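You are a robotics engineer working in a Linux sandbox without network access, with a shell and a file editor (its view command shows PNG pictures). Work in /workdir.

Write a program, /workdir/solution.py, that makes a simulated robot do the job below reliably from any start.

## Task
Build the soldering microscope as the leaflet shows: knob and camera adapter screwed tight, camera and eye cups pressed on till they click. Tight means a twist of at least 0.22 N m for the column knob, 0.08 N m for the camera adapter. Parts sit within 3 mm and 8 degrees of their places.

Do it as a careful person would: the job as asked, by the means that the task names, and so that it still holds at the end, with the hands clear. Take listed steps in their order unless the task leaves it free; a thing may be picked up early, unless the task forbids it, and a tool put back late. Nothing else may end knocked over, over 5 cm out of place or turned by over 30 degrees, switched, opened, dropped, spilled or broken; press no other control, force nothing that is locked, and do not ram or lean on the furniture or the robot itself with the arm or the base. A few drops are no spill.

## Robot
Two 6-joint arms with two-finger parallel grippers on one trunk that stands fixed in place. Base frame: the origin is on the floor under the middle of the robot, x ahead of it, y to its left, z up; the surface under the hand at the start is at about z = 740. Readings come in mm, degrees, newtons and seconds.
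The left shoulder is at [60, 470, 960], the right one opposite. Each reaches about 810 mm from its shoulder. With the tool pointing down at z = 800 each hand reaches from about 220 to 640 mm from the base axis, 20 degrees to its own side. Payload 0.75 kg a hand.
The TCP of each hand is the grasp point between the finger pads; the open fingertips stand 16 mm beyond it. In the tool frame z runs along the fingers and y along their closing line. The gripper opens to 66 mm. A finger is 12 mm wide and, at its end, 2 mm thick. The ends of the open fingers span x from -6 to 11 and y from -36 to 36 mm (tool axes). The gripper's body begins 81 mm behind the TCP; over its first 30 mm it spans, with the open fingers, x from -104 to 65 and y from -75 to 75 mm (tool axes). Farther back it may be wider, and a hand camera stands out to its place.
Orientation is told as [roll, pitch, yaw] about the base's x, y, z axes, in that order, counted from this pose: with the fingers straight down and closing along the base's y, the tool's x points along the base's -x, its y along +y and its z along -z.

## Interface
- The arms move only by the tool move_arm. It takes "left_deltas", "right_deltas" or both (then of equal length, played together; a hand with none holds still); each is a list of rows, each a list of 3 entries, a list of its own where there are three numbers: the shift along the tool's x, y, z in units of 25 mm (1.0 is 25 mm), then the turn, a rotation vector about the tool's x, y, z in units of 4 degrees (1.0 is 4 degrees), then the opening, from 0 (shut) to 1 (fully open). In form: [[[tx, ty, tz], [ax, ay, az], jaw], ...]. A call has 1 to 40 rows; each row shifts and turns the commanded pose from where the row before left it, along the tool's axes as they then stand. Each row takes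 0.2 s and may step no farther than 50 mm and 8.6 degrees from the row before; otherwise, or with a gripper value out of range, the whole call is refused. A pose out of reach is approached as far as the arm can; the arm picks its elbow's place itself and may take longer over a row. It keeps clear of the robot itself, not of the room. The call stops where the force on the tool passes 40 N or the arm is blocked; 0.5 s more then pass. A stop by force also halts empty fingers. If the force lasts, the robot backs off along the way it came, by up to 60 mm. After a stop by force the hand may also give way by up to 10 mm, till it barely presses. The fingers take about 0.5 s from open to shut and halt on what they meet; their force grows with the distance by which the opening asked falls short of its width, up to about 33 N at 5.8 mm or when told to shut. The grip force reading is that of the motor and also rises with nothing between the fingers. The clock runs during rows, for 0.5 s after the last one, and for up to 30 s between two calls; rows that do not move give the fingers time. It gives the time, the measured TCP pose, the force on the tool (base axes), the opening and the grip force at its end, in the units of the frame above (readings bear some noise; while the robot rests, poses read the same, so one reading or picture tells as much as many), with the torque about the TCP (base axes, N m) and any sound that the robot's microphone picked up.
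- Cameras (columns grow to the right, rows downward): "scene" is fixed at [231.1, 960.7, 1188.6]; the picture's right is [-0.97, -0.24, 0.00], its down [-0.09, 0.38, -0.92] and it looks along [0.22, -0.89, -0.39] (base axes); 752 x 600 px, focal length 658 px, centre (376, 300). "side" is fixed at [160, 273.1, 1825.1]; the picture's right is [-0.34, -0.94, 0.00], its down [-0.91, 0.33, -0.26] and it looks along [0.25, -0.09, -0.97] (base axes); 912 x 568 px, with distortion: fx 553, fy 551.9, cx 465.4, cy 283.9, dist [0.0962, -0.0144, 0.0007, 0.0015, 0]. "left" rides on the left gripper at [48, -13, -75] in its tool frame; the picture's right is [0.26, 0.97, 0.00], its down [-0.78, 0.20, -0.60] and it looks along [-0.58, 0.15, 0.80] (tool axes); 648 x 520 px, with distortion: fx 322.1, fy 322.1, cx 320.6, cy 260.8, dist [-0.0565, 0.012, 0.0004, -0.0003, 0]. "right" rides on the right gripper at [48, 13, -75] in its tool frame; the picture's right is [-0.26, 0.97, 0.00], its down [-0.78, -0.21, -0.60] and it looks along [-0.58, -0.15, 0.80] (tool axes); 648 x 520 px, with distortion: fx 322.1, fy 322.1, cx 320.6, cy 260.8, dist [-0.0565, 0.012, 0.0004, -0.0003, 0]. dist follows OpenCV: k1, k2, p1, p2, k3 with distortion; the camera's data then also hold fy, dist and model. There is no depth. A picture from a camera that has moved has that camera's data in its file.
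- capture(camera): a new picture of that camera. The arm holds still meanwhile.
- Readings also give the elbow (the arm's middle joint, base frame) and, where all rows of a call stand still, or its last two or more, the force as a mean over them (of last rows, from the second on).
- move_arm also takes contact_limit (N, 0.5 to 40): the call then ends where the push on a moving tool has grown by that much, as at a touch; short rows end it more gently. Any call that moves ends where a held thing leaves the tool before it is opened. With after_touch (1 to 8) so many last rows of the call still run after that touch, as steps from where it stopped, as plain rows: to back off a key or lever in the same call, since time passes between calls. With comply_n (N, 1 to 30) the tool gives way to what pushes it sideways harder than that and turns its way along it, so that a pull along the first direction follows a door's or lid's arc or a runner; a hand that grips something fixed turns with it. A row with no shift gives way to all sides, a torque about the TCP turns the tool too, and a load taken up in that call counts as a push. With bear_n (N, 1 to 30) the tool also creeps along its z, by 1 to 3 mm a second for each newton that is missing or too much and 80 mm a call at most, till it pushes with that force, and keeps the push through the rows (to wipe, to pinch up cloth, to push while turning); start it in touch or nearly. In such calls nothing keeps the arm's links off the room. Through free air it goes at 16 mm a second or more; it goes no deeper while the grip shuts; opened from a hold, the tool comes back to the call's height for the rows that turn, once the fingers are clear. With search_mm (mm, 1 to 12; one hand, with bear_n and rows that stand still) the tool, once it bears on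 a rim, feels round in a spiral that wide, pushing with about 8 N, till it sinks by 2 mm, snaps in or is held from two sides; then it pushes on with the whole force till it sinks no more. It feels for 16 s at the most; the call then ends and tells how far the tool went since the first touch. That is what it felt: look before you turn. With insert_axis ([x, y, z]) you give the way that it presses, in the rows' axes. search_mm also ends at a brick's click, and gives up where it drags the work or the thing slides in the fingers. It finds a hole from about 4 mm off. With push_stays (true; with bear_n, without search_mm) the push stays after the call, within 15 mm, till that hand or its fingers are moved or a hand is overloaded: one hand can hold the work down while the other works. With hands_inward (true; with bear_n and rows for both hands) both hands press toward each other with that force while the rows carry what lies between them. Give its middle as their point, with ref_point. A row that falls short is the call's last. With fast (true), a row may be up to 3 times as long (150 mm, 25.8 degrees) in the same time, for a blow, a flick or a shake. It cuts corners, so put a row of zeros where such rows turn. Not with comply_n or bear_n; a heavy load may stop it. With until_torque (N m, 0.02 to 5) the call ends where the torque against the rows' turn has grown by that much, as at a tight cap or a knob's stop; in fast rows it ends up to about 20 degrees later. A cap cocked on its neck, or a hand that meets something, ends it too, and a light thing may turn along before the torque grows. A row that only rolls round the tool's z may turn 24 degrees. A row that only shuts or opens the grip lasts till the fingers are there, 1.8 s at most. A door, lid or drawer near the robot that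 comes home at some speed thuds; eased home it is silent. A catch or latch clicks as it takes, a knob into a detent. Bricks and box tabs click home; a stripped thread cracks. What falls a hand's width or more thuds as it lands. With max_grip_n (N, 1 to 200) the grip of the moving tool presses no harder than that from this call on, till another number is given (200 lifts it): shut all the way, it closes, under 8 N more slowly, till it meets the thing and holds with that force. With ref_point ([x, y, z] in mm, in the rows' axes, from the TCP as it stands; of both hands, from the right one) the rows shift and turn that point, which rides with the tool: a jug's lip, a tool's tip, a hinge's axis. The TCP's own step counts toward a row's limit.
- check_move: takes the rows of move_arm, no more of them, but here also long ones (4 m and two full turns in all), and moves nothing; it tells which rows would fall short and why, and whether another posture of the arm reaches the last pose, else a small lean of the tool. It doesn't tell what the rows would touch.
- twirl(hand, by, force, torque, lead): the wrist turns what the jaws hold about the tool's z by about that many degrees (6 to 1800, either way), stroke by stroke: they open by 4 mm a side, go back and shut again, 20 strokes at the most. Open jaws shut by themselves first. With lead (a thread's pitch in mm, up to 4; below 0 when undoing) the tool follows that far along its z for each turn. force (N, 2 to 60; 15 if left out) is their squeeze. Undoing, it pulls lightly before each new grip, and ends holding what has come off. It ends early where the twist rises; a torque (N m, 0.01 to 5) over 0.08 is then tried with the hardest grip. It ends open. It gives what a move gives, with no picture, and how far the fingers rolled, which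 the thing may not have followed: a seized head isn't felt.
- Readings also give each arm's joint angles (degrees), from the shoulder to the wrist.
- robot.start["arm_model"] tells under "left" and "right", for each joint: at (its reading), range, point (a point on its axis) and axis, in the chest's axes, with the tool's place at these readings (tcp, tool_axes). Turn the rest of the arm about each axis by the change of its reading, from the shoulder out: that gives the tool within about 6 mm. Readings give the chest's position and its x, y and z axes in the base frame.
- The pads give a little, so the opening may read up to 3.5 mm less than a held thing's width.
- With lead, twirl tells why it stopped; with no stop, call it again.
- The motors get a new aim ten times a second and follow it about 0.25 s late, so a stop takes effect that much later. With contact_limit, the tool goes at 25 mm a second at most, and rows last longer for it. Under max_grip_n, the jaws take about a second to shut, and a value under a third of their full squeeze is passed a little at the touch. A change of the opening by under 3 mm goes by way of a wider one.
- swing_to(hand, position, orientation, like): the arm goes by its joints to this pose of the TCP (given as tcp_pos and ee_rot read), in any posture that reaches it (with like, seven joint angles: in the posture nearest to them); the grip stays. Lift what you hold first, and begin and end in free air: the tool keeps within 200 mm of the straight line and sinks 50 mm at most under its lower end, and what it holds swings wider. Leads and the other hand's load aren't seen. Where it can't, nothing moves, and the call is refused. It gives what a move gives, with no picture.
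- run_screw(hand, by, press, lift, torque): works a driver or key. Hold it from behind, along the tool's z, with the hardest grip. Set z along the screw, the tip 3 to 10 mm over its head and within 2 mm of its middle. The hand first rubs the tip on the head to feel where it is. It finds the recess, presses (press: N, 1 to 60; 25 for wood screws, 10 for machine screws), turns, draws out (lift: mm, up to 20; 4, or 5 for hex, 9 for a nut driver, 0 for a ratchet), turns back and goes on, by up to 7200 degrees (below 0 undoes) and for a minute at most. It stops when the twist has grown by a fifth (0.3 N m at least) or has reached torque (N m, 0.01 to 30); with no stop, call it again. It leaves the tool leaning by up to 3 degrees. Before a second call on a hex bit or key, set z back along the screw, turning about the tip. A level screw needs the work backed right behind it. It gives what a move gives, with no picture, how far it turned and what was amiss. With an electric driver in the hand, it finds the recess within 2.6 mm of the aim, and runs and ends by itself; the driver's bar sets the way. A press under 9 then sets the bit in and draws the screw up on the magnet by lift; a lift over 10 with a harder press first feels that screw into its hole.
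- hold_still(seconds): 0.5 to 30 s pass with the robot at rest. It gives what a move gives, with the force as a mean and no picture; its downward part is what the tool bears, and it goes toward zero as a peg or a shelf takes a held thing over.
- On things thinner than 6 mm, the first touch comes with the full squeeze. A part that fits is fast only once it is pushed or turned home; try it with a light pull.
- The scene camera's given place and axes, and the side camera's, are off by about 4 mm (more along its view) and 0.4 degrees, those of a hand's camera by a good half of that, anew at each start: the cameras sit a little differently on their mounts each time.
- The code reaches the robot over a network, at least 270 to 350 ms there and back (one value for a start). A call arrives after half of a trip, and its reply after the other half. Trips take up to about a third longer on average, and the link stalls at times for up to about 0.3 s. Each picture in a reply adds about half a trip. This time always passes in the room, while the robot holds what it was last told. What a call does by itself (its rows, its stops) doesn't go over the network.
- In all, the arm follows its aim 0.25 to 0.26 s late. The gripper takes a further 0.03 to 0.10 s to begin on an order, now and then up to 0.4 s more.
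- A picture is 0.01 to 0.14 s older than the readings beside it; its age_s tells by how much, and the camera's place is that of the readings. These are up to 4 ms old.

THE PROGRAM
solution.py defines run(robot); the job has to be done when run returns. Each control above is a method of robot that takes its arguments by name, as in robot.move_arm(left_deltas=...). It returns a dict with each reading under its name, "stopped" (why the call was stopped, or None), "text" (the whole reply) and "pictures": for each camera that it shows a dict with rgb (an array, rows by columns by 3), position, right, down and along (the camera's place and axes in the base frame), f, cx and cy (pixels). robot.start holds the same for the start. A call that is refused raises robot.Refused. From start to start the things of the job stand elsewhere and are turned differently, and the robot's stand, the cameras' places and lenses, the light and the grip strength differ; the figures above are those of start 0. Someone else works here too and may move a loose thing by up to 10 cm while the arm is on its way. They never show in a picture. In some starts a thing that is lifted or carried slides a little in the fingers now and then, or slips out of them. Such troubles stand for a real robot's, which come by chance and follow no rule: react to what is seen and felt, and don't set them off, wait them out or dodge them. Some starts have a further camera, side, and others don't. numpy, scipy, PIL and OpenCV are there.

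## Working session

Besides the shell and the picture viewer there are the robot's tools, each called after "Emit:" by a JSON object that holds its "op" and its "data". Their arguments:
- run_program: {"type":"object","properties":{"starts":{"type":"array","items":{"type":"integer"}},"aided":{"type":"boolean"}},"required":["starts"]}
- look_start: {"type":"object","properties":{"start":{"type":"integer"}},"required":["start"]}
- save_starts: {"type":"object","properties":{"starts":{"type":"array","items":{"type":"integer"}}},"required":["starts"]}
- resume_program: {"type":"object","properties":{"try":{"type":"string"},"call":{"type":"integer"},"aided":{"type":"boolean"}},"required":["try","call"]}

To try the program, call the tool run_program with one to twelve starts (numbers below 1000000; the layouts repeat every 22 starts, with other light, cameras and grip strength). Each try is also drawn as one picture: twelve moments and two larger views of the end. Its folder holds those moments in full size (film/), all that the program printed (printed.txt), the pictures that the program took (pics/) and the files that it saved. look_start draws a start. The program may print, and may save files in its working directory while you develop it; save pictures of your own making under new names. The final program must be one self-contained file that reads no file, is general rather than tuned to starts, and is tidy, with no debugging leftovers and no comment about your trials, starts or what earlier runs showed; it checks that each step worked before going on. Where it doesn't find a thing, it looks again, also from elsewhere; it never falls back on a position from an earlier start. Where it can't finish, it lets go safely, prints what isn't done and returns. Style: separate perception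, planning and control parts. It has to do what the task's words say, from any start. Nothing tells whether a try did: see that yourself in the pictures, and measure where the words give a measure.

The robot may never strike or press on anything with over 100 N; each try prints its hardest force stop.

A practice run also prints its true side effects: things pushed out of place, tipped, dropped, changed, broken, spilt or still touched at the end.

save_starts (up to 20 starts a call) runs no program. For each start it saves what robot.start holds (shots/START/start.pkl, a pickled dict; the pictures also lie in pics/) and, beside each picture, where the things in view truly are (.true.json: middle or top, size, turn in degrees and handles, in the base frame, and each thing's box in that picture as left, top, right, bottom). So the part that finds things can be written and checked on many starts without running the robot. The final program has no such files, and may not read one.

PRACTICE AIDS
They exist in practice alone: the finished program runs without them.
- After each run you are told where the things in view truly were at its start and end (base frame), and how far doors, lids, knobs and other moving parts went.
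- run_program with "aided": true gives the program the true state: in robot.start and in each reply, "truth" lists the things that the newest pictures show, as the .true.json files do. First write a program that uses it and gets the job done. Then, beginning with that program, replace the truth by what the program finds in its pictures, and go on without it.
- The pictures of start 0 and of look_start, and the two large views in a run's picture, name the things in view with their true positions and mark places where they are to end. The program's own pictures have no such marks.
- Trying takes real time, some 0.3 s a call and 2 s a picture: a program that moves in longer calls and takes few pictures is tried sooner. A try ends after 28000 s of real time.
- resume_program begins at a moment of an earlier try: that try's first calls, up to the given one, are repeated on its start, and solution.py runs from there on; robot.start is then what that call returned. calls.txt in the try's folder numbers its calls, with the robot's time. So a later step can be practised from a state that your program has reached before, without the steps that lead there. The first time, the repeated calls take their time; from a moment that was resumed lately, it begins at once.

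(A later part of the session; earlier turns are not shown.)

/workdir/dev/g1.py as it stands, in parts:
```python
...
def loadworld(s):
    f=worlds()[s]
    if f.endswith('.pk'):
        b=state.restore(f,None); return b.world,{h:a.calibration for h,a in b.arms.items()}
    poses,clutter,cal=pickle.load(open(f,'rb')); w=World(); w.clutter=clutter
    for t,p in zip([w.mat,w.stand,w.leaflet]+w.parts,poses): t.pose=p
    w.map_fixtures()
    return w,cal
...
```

View /workdir/view/a.png

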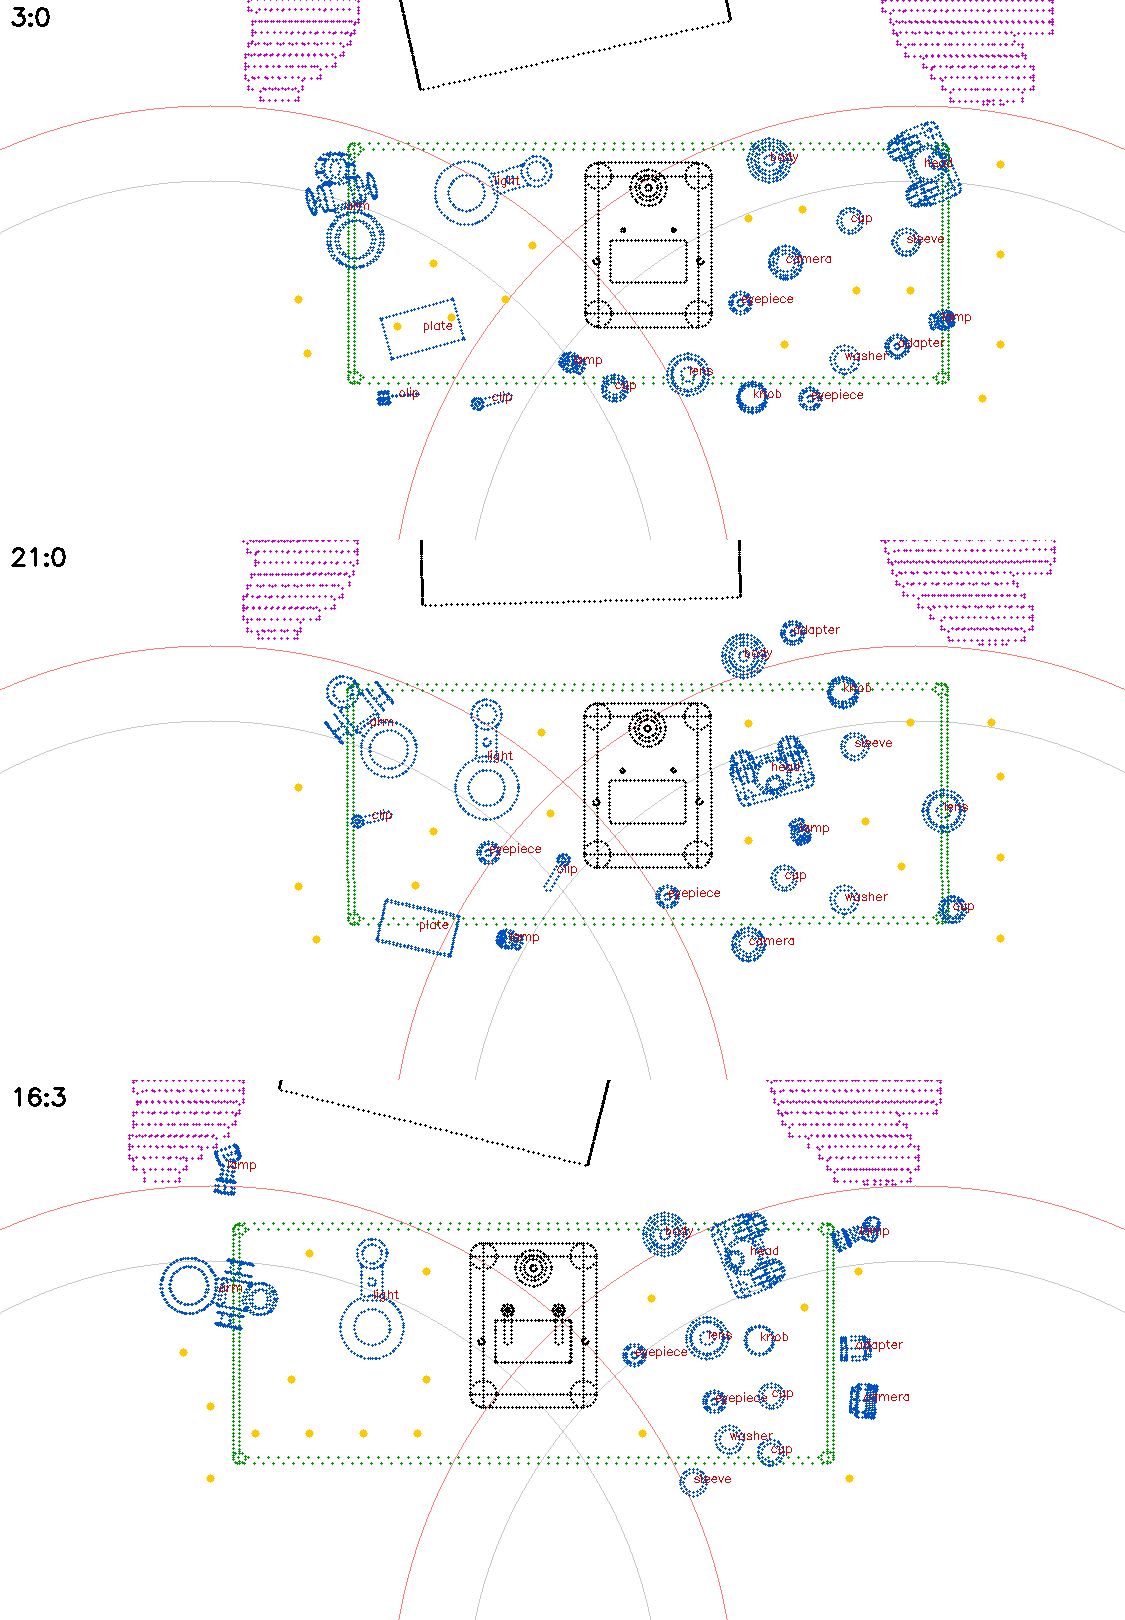

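```bash
cd /workdir/dev && python - <<'EOF'
from g1 import *
for s in (0,2,7,9,13,21,3):
    w,cal=loadworld(s)
    for h in HANDS: c=cal[h]; print(s,h,'shift',c.value[c.SHIFT],'off',c.value[c.OFFSET],'sag',c.value[c.SAG])
EOF
sed -n 1,400p ../src/d_detect.py
```

```text
0 left shift [-3.6  -4.75 -1.49] off [ 1.55  0.1  -0.27 -4.84 -1.85 -2.54] sag [ 0.07  0.45  0.11 -0.2 ]
0 right shift [ 2.89  0.63 -0.63] off [-0.48 -0.05 -0.2   1.12  0.59 -7.77] sag [ 0.04  0.48 -0.01 -0.19]
2 left shift [ 0.22  2.36 -0.92] off [-0.15 -0.09  0.19  0.51 -0.29 -0.87] sag [-0.16 -0.11  0.24  0.53]
2 right shift [ 3.32  2.54 -0.12] off [ 0.08  0.03 -0.22 -0.34  0.67 -0.47] sag [-0.01  0.39 -0.07  0.17]
7 left shift [-16.53  -1.87  -1.47] off [ 1.3   0.17 -0.11 -4.01 -3.83 -8.23] sag [ 0.01 -0.24 -0.12  0.09]
7 right shift [-1.06  0.5   7.73] off [-0.42  0.19 -0.33  0.61  1.49  0.28] sag [-0.23  0.8   0.51  0.56]
9 left shift [-3.19 -2.29 -0.82] off [-0.24 -0.32  0.48  0.33 -1.39 -1.28] sag [0.   0.03 0.1  0.34]
9 right shift [ 4.75 -4.46 -0.52] off [-1.14 -0.35  0.19  3.96  0.5   1.77] sag [0.12 0.01 0.06 0.04]
13 left shift [-4.18 -2.3  -2.27] off [ 0.51 -0.41 -0.11 -1.62 -1.43  2.21] sag [0.09 0.22 0.32 0.09]
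13 right shift [ 3.81  1.1  -0.86] off [ 0.09 -0.   -0.11 -0.26  0.79 -2.19] sag [-0.04  0.3  -0.01 -0.2 ]
21 left shift [-8.28 -5.52 -2.6 ] off [ 0.55 -0.49  0.11 -1.64 -1.91  0.05] sag [ 0.21  0.43  0.15 -0.04]
21 right shift [-7.14 -6.49 -1.61] off [-0.92 -0.09 -0.29  3.11 -0.55 -1.59] sag [ 0.18 -0.57  0.03  0.04]
3 left shift [-12.02  -6.25  -2.5 ] off [ 0.31 -0.19 -0.63 -0.86 -2.89  2.71] sag [ 0.13  0.67  0.   -0.07]
3 right shift [ 2.97 -5.62 -0.15] off [-0.69 -0.01 -0.15  2.    1.49 -1.07] sag [-0.01  0.24  0.09 -0.17]
# ======================================================================================
# Perception: finding the mat and the parts
# ======================================================================================


def is_green(colours):
    r, g, b = np.moveaxis(colours, -1, 0)
    return (g > 1.35 * r) & (g > 1.03 * b) & (g < 1.7 * b) & (g > 45)


def table_grid(spacing, z):
    """Points over the part of the table that the arms can reach: (x, y, 3)."""
    x, y = np.meshgrid(np.arange(190, 900, spacing), np.arange(-880, 760, spacing), indexing="ij")
    return np.stack([x, y, np.full(x.shape, z)], -1).astype(float)


def find_mat(views):
    """Pose of the mat, and so of the stand on it, from the green in some views; None if there is too little."""
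    spacing = 5.0
    grid = table_grid(spacing, TABLE_Z + MAT_TOP)
    votes = np.zeros(grid.shape[:2], np.float32)
    for view in views:
        uv = view.project(grid)
        colours = sample(view.image, uv)
        votes += view.inside(uv) * np.where(is_green(colours), 1.0, -1.0 * (colours.sum(-1) > 300))
    axis = np.arange(-450, 451, spacing)
    around = np.stack(np.meshgrid(axis, axis, indexing="ij"), -1)
    best = (40000 / spacing ** 2, None)
    for yaw in np.arange(-40, 40.1, 2):
        x, y = np.moveaxis(around @ rot_z(yaw)[:2, :2], -1, 0)
        shape = (x > MAT_X[0]) & (x < MAT_X[1]) & (np.abs(y) < MAT_Y) & ~((x > -87) & (x < 131) & (np.abs(y) < 84))
        score = cv2.filter2D(votes, -1, shape.astype(np.float32), borderType=cv2.BORDER_CONSTANT)
        if score.max() > best[0]:
            best = (score.max(), pose(grid.reshape(-1, 3)[score.argmax()] - MAT_TOP * UP, rot_z(yaw)))
    return best[1]


GROUND, DARK, PALE, BLUISH, YELLOWISH, REDDISH, PURPLISH, ODD = PAINTS = range(8)
PAINT_OF = {GREEN: GROUND, WOOD: GROUND, BROWN: GROUND, BLACK: DARK, GLASS: DARK, NAVY: DARK, WHITE: PALE,
            BLUE: BLUISH, YELLOW: YELLOWISH, BRASS: YELLOWISH, RED: REDDISH}
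# Mean and deviation of the logarithms of brightness, of red over green and of red over blue.
SHADES = ((GROUND, (4.76, -0.59, -0.44), (0.24, 0.06, 0.05)), (GROUND, (5.10, 0.03, 0.11), (0.22, 0.03, 0.022)),
          (DARK, (3.98, -0.03, -0.09), (0.25, 0.06, 0.06)), (DARK, (3.40, -0.28, -0.20), (0.40, 0.22, 0.18)),
          (PALE, (5.48, 0.00, 0.00), (0.15, 0.03, 0.025)), (PALE, (4.90, -0.08, -0.04), (0.28, 0.08, 0.06)),
          (BLUISH, (4.40, -0.65, -1.20), (0.45, 0.16, 0.20)), (YELLOWISH, (4.30, 0.00, 0.85), (0.50, 0.25, 0.25)),
          (YELLOWISH, (4.60, 0.27, 1.50), (0.45, 0.14, 0.35)), (REDDISH, (4.40, 0.85, 0.95), (0.40, 0.22, 0.22)),
          (PURPLISH, (4.20, 0.35, -0.40), (0.45, 0.15, 0.15)), (ODD, (4.40, -0.20, -0.10), (1.20, 1.50, 1.50)))


def paint_shares(colours):
    """The probability of each paint (first axis) for each colour."""
    r, g, b = (np.log(channel + 8, dtype=np.float32) for channel in np.moveaxis(colours, -1, 0))
    features, shares = ((r + g + b) / 3, r - g, r - b), np.zeros((len(PAINTS),) + r.shape, np.float32)
    for paint, means, deviations in SHADES:
        distance = sum(((feature - mean) / deviation) ** 2 for feature, mean, deviation in zip(features, means, deviations))
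        shares[paint] += np.exp(-0.5 * np.minimum(distance, 60)) / math.prod(deviations)
    return shares / shares.sum(0)


def paints_hit(solid, piece, normal):
    """The paint that rays met on a solid; that of mirrors is odd."""
    on_top = np.einsum("ni,ni->n", normal, solid.frames[piece, :3, 2]) > 0.9
    tops, sides = (np.array([PAINT_OF.get(tuple(colour), ODD) for colour in colours]) for colours in (solid.tops, solid.sides))
    return np.where(on_top, tops[piece], sides[piece])


class Evidence:
    """What each place of a view says for or against a yet unknown thing of each paint being there.

    Votes lie on a pinhole grid of half the picture's resolution; what is known to be there, on one of a quarter.
    """

    def __init__(self, view, world, without=()):
        self.view, self.focal, self.half = view, view.focal[0] / 2, (view.size * 0.135).astype(int) * 2
        x, y = np.meshgrid(*(np.arange(-half, half) + 0.5 for half in self.half))
        rays = np.stack([x, y, np.full(x.shape, self.focal)], -1) @ view.pose[:3, :3].T
        uv = view.project(view.eye + rays)
        colours = sample(cv2.GaussianBlur(view.image, (3, 3), 0.7), uv)
        self.rays = unit(rays[::2, ::2] + rays[1::2, 1::2]).astype(np.float32)
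        blocked = np.isfinite(view.blocked_depth(self.rays.reshape(-1, 3))).reshape(self.rays.shape[:2])
        blocked = cv2.dilate((blocked | ~view.inside(uv[::2, ::2], 1)).astype(np.uint8), np.ones((3, 3)))
        self.depth = np.where(blocked, 0, np.inf).astype(np.float32)
        x, y, _ = np.moveaxis(apply(inverse(world.mat.pose), view.eye + self.rays * (
            (TABLE_Z - view.eye[2]) / np.minimum(self.rays[..., 2:], -1e-3))), -1, 0)
        on_bench = (x > BENCH_X[0]) & (x < BENCH_X[1]) & (np.abs(y) < BENCH_Y) & (self.depth > 0)
        self.known = np.repeat(~on_bench[None], len(PAINTS), 0)
        self.known[GROUND], self.known[ODD], self.shares = True, False, None
        for thing in world.things():
            if thing is not world.mat and thing not in without:
                self.explain(thing.solid, thing is world.leaflet)
        for solid in world.clutter:
            self.explain(solid)
        bare = on_bench & np.isinf(self.depth)
        expected = np.where((ground_height(x, y) > 0)[bare, None], GREEN, WOOD)
        gain = np.median(colours[::2, ::2][bare] / expected, 0) if bare.sum() > 300 else view.gain
        self.shares = (paint_shares(colours / gain) * 100).astype(np.uint8)
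        self.votes = np.zeros((len(PAINTS), 2 * self.half[1] + 1, 2 * self.half[0]), np.int8)
        self.count_votes(0, len(self.depth))

    def count_votes(self, first, last):
        known = self.known[:, first:last].repeat(2, 1).repeat(2, 2)
        shares = self.shares[:, 2 * first:2 * last].astype(np.float32)
        against = shares * (known * np.float32(0.9) + np.float32(0.35))
        votes = shares * ~known - (against.sum(0) - against)
        votes[ODD] = np.maximum(votes[PALE], 0.45 * votes[DARK])
        self.votes[:, 2 * first:2 * last] = votes

    def explain(self, solid, patterned=False):
        """Takes in that a solid is there: it hides what lies behind it, and its paints say nothing new."""
        centre = solid.frames[:, :3, 3].mean(0)
        radius = (np.linalg.norm(solid.frames[:, :3, 3] - centre, axis=1) + solid.reach).max()
        towards = (centre - self.view.eye).astype(np.float32)
        near = self.rays @ towards > math.sqrt(max(towards @ towards - radius ** 2, 0))
        if not near.any():
            return
        depth, piece, normal = solid.cast(self.view.eye, self.rays[near].astype(float))
        self.depth[near] = np.minimum(self.depth[near], depth * (self.rays[near] @ self.view.pose[:3, 2]))
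        paints, shown = paints_hit(solid, piece, normal), np.zeros(near.shape, np.uint8)
        for paint in PAINTS[DARK:ODD]:
            shown[near] = (patterned | (paints == ODD) | (paints == paint)) & (piece >= 0)
            self.known[paint] |= cv2.dilate(shown, np.ones((3, 3))) > 0
        if self.shares is not None:
            rows = np.nonzero(near.any(1))[0]
            self.count_votes(max(rows[0] - 1, 0), min(rows[-1] + 2, len(near)))

    def cells(self, x, y, z):
        """Cells of the votes for points in the camera's frame; hidden points get a cell without votes, -1."""
        scale = np.float32(self.focal) / np.maximum(z, 1)
        column, row = (np.clip(p * scale + np.float32(half), 0, 2 * half - 1).astype(np.int32) for p, half in zip((x, y), self.half))
        shown = (z < self.depth.take((row >> 1) * int(self.half[0]) + (column >> 1))) & (z > 20)
        return (row * int(2 * self.half[0]) + column + 1) * shown - 1

    def cells_at(self, points):
        T = inverse(self.view.pose).astype(np.float32)
        return self.cells(*(T[:3, :3] @ points.reshape(-1, 3).T.astype(np.float32) + T[:3, 3:])).reshape(points.shape[:-1])

    def weight(self, points):
        """How much the view counts at some places: it goes with the pixels that a thing there covers."""
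        return np.minimum((self.focal * 2 / np.linalg.norm(points - self.view.eye, axis=-1)) ** 2, 2.0)


class Looks:
    """How a kind at rest looks from above: for each direction, visible points, their paints and the area they fill.

    Mirrors that face the ground look like it, and are left out.
    """

    def __init__(self, kind, rest, count=90):
        self.kind, self.rest = kind, rest
        self.turns_matter = not (kind.is_round and abs(rest[2, 2]) > 0.99)
        self.directions = np.array([rot_z(137.5 * k) @ [math.sqrt(1 - z * z), 0, z] for k, z in enumerate(np.linspace(0.99, 0.2, 40))])
        centred = pose(-rest @ kind.middle, rest)
        solid, skin = kind.solid.placed(centred), apply(centred, kind.skin)
        cloud, points, paints, areas = np.c_[np.arange(600) / 600, np.arange(600) * 0.618034 % 1], [], [], []
        for direction in self.directions:
            axes, eye = swing(UP, direction)[:, :2], direction * 8 * kind.radius
            low, size = (skin @ axes).min(0), np.ptp(skin @ axes, axis=0)
            rays = unit((low + cloud * size) @ axes.T - eye)
            depth, piece, normal = solid.cast(eye, rays)
            paint, reflected = paints_hit(solid, piece, normal), 2 * (normal @ direction) * normal[:, 2] - direction[2]
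            hits = np.nonzero((piece >= 0) & ((paint != ODD) | (reflected > -0.1)))[0]
            chosen = hits[np.linspace(0, len(hits) - 1, count).astype(int)]
            points.append((eye + rays[chosen] * depth[chosen, None]).T)
            paints.append(paint[chosen])
            areas.append(size.prod() * len(hits) / len(cloud))
        self.points, self.paints, self.areas = np.array(points, np.float32), np.array(paints), np.array(areas)
        self.feet = skin[np.argsort(skin[:, 2])[:len(skin) // 2:math.ceil(len(skin) / 500)]]

    def facing(self, directions):
        return (directions @ self.directions.T).argmax(-1)


@functools.cache
def looks_of(kind):
    return [Looks(kind, rest) for rest in kind.rests]


class Guess:
    """A kind in one of its rests at a place on the bench; a state is x, y, yaw and the tilt off the mat's edge."""

    def __init__(self, looks, state, score=0.0, lift=0.0):
        self.looks, self.kind, self.state, self.score, self.lift = looks, looks.kind, np.array(state, float), score, lift
        self.refined, self.age, self.share = False, -1, 0.0
        self.fitted, self.support = None, 1.0

    @property
    def worth(self):
        return self.score * min(max(self.support - 0.3, 0.0) / 0.6, 1.0)

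    def placements(self, states):
        """Middles and axes, in the mat's frame, of the thing set down in some states."""
        x, y = self.state[:2]
        beyond = (MAT_X[0] - x, x - MAT_X[1], -MAT_Y - y, y - MAT_Y)
        edge = ((0, -1, 0), (0, 1, 0), (1, 0, 0), (-1, 0, 0))[int(np.argmax(beyond))]
        upright = turns_about(UP, states[:, 2])
        feet = self.looks.feet @ upright.transpose(0, 2, 1)
        astride = np.ptp(ground_height(feet[..., 0] * 1.1 + states[:, :1], feet[..., 1] * 1.1 + states[:, 1:2]), axis=1) > 0
        axes = turns_about(edge, np.clip(states[:, 3], 0, 32) * astride * (max(beyond) > -0.4 * self.kind.radius)) @ upright
        feet = self.looks.feet @ axes.transpose(0, 2, 1)
        floor = ground_height(feet[..., 0] * 0.97 + states[:, :1], feet[..., 1] * 0.97 + states[:, 1:2])
        return np.c_[states[:, :2], (floor - feet[..., 2]).max(1) + self.lift], axes

    def pose_in(self, mat):
        middles, axes = self.placements(self.state[None])
        return mat @ pose(middles[0], axes[0] @ self.looks.rest) @ pose(-self.kind.middle)

    def rate(self, states, evidence, mat):
        """The area that the thing explains in each state, summed over the views, and the most that it could."""
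        looks, (middles, axes) = self.looks, self.placements(states)
        middles, axes = apply(mat, middles), mat[:3, :3] @ axes
        total, most = np.zeros(len(states)), np.zeros(len(states))
        for sight in evidence:
            T, facing = inverse(sight.view.pose), looks.facing(np.einsum("ni,nij->nj", sight.view.eye - middles, axes))
            points = (T[:3, :3] @ axes).astype(np.float32) @ looks.points[facing] + apply(T, middles)[..., None].astype(np.float32)
            cells = sight.cells(*points.transpose(1, 0, 2))
            weight = looks.areas[facing] * sight.weight(middles.mean(0))
            total += weight * sight.votes.take(cells + looks.paints[facing] * sight.votes[0].size).sum(1) / cells.shape[1] / 100
            most += weight * (cells >= 0).mean(1)
        return total, most

    def refine(self, evidence, mat, wander, first, rounds=7):
        """Searches round the state, at first among `first` states spread by `wander`."""
        random = np.random.default_rng(1)
        wander = np.array(wander, float) * [1, 1, self.looks.turns_matter, 1]
        states = np.r_[self.state[None], self.state + random.uniform(-1, 1, (first, 4)) * wander]
        states[1::3, 2] += 180 * (wander[2] > 0 and self.kind is not LEAFLET)
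        steps = np.minimum(wander * 0.6, [25, 25, 12, 7])
        for round_ in range(rounds):
            scores, most = self.rate(states, evidence, mat)
            order = np.argsort(-scores)
            best = states[order[:max(2, 10 - 2 * round_)]]
            states = np.r_[best, best[np.arange(48) % len(best)] + random.normal(size=(48, 4)) * steps * 0.72 ** round_]
        self.state, self.score, self.share, self.refined = best[0], scores[order[0]], scores[order[0]] / (most[order[0]] + 1), True


class Finder:
    """Finds things on the bench in a set of views: the guess that explains most is taken first."""

    CELL, LEVELS, LEAST_SHARE, LEAST_SUPPORT = 5.0, 17, 0.15, 0.5

    def __init__(self, views, world, without=()):
        self.world, self.mat = world, world.mat.pose
        self.evidence = [Evidence(view, world, without) for view in views]
        self.xs, self.ys = np.arange(BENCH_X[0] - 70, 420, self.CELL), np.arange(-BENCH_Y - 70, BENCH_Y + 70, self.CELL)

    def near(self, place, radius):
        """The views that show something round a place of the bench from close enough."""
        ring = apply(self.mat, np.array([(*place, ground_height(*place) + 15)]) + radius * corners((-1, 0, 1), (-1, 0, 1), (0,)))
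        shown = [(sight.weight(ring[4]), sight) for sight in self.evidence if (sight.cells_at(ring) >= 0).any()]
        shown.sort(key=lambda entry: -entry[0])
        return [sight for weight, sight in shown[:12] if weight > 0.15 * shown[0][0]]

    def best_views(self, thing, count):
        points = apply(thing.pose, thing.kind.skin[::7])
        sights = sorted(self.evidence, key=lambda sight: -(sight.cells_at(points) >= 0).mean() ** 2 * sight.weight(thing.middle))
        return [sight.view for sight in sights[:count]]

    def volume(self, levels, columns=None):
        """Summed votes, in tenths, for each paint in the cells over the bench: (x, y, level, paint)."""
        x, y = np.meshgrid(self.xs, self.ys, indexing="ij")
        columns = np.ones(x.shape, bool) if columns is None else columns
        floor = np.stack([x, y, ground_height(x, y)], -1)[columns]
        points = apply(self.mat, floor[:, None] + np.outer(np.arange(levels) + 0.5, UP * self.CELL)).astype(np.float32)
        summed = np.zeros(points.shape[:2] + (len(PAINTS),), np.float32)
        for sight in self.evidence:
            weight = sight.weight(points[:, 0]).astype(np.float32) / 100
            shown = np.nonzero((sight.cells_at(points[:, [0, -1]]) >= 0).any(1) & (weight > 0.002))[0]
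            votes = sight.votes.reshape(len(PAINTS), -1).T.copy()
            summed[shown] += votes.take(sight.cells_at(points[shown]), 0) * weight[shown, None, None]
        votes = np.full(x.shape + summed.shape[1:], -15, np.int8)
        votes[columns] = np.clip(summed * 10, -15, 127)
        return votes

    def accept(self, solid, patterned=False):
        for sight in self.evidence:
            sight.explain(solid, patterned)

    def find_leaflet(self):
        guess, fits = Guess(Looks(LEAFLET, np.eye(3), 300), (380, 0, 0, 0)), []
        for wander in ((130, 420, 45, 0), (40, 40, 30, 0)):
            guess.refine(self.evidence, self.mat, wander, 120, 5)
        if guess.share > self.LEAST_SHARE:
            for change in ((0, 0, 0, 0), (-15, 0, 8, 0), (-15, 0, -8, 0)):
                leaflet = Thing(LEAFLET, Guess(guess.looks, guess.state + change).pose_in(self.mat), spread((12, 12, 0), (0, 0, 4)))
                fit = Fit(self.best_views(leaflet, 8), [leaflet], self.world).run(rough=False)
                fits.append((fit.support(leaflet), len(fits), leaflet.pose))
            self.world.leaflet.pose = max(fits)[2]
            self.accept(self.world.leaflet.solid, True)

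    def find_cloths(self):
        """Wide yellow or purple patches become clutter."""
        votes = self.volume(3)[:, :, 2]
        for paint in (YELLOWISH, PURPLISH):
            patches = cv2.morphologyEx((votes[..., paint] > 0).astype(np.uint8), cv2.MORPH_CLOSE, np.ones((3, 3)))
            count, labels, stats, _ = cv2.connectedComponentsWithStats(cv2.morphologyEx(patches, cv2.MORPH_OPEN, np.ones((3, 3))))
            for label in range(1, count):
                if stats[label, cv2.CC_STAT_AREA] * self.CELL ** 2 > 5000:
                    rows, columns = np.nonzero(labels == label)
                    strips = [(self.xs[rows[rows // 3 == k]], self.ys[columns[rows // 3 == k]]) for k in np.unique(rows // 3)]
                    boxes = [box((x.min() - 3, x.max() + 3), (y.min() - 3, y.max() + 3), (0, 20), YELLOW) for x, y in strips]
                    self.world.clutter.append(Solid.of(sum(boxes, [])).placed(self.mat))
                    self.accept(self.world.clutter[-1])

    def first_guesses(self, kinds):
        """Places where each kind, in each of its rests, roughly agrees with the votes over the bench."""
        x, y = np.meshgrid(self.xs, self.ys, indexing="ij")
        filled = (self.volume(3)[..., DARK:PURPLISH].max((2, 3)) > 0).astype(np.uint8)
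        votes = self.volume(self.LEVELS, cv2.dilate(filled, np.ones((7, 7))) > 0)
        seeds = (cv2.dilate(filled, np.ones((7, 7))) > 0) & (x > BENCH_X[0]) & (x < 350) & (np.abs(y) < BENCH_Y)
        strides = np.array(votes.strides) // votes.itemsize
        origins, guesses = np.argwhere(seeds) @ strides[:2], []
        for looks in itertools.chain(*map(looks_of, kinds)):
            facing = looks.facing(np.array([(0, 0, 1), (0.6, 0, 0.8), (-0.3, 0.52, 0.8), (-0.3, -0.52, 0.8)]))
            points, paints = np.hstack(looks.points[facing, :, ::6]).T, looks.paints[facing, ::6].ravel()
            for lift in (0.0, WASHER_PROPS)[:1 + (looks.kind is WASHER)]:
                scores, yaws, by_yaw = np.full(x.shape, -1e9, np.float32), np.zeros(x.shape), []
                for yaw in range(0, 360 if looks.turns_matter else 1, 15):
                    cells = np.rint((points @ rot_z(yaw).T + (lift - looks.feet[0, 2]) * UP) / self.CELL - UP / 2).astype(int)
                    cells[:, 2] = np.clip(cells[:, 2], 0, self.LEVELS - 1)
                    found = votes.take((cells @ strides[:3] + paints)[:, None] + origins, mode="clip")
                    by_yaw.append(found.sum(0, dtype=np.int16) / (10 * len(found)))
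                scores[seeds], yaws[seeds] = np.max(by_yaw, 0), 15 * np.argmax(by_yaw, 0)
                peaks = (scores > 0.0) & (scores >= cv2.dilate(scores, np.ones((7, 7))))
                guesses += [Guess(looks, (x[i, j], y[i, j], yaws[i, j], 0), (1.5 * scores[i, j] + 0.5) * looks.areas[facing].mean(), lift)
                            for i, j in np.argwhere(peaks)]
        return guesses

    def rate(self, guess, age):
        sights, guess.age = self.near(guess.state[:2], 0.6 * guess.kind.radius), age
        if guess.refined:
            guess.refine(sights, self.mat, (0, 0, 0, 0), 0, 1)
        else:
            guess.refine(sights, self.mat, (7, 7, 15, 25), 70)

    def fit(self, guess):
        """Fits a guess to the edges in the views that show it best."""
        thing = Thing(guess.kind, guess.pose_in(self.mat), spread((2, 2, 0.7), (3, 3, 5)))
        if is_level(thing, self.mat):
            thing.cov = spread((2, 2, 0.4), (0.5, 0.5, 5))
        guess.support = Fit(self.best_views(thing, 4), [thing], self.world).run(rough=False).support(thing)
        guess.fitted = thing.pose

    def find(self, things):
        """Gives a pose to as many of the things as can be found; returns for each of those its guess."""
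        missing, found = list(things), {}
        guesses = self.first_guesses(dict.fromkeys(thing.kind for thing in things))
        while guesses and missing:
            best = max(guesses, key=lambda guess: guess.worth)
            if best.age < len(found):
                self.rate(best, len(found))
            elif best.fitted is None:
                self.fit(best)
            else:
                thing = next(thing for thing in missing if thing.kind is best.kind)
                thing.pose, found[thing] = best.fitted, best
                missing.remove(thing)
                self.accept(thing.solid)
                kinds, covered = {thing.kind for thing in missing}, apply(inverse(self.mat) @ thing.pose, thing.kind.skin)
                guesses = [g for g in guesses if g.kind in kinds and norm(g.state[:2] - best.state[:2]) > 12
                           and np.abs(covered[:, :2] - g.state[:2]).sum(1).min() > 7]
            if best in guesses and (best.share < self.LEAST_SHARE or best.support < self.LEAST_SUPPORT):
                guesses.remove(best)
        return found
```

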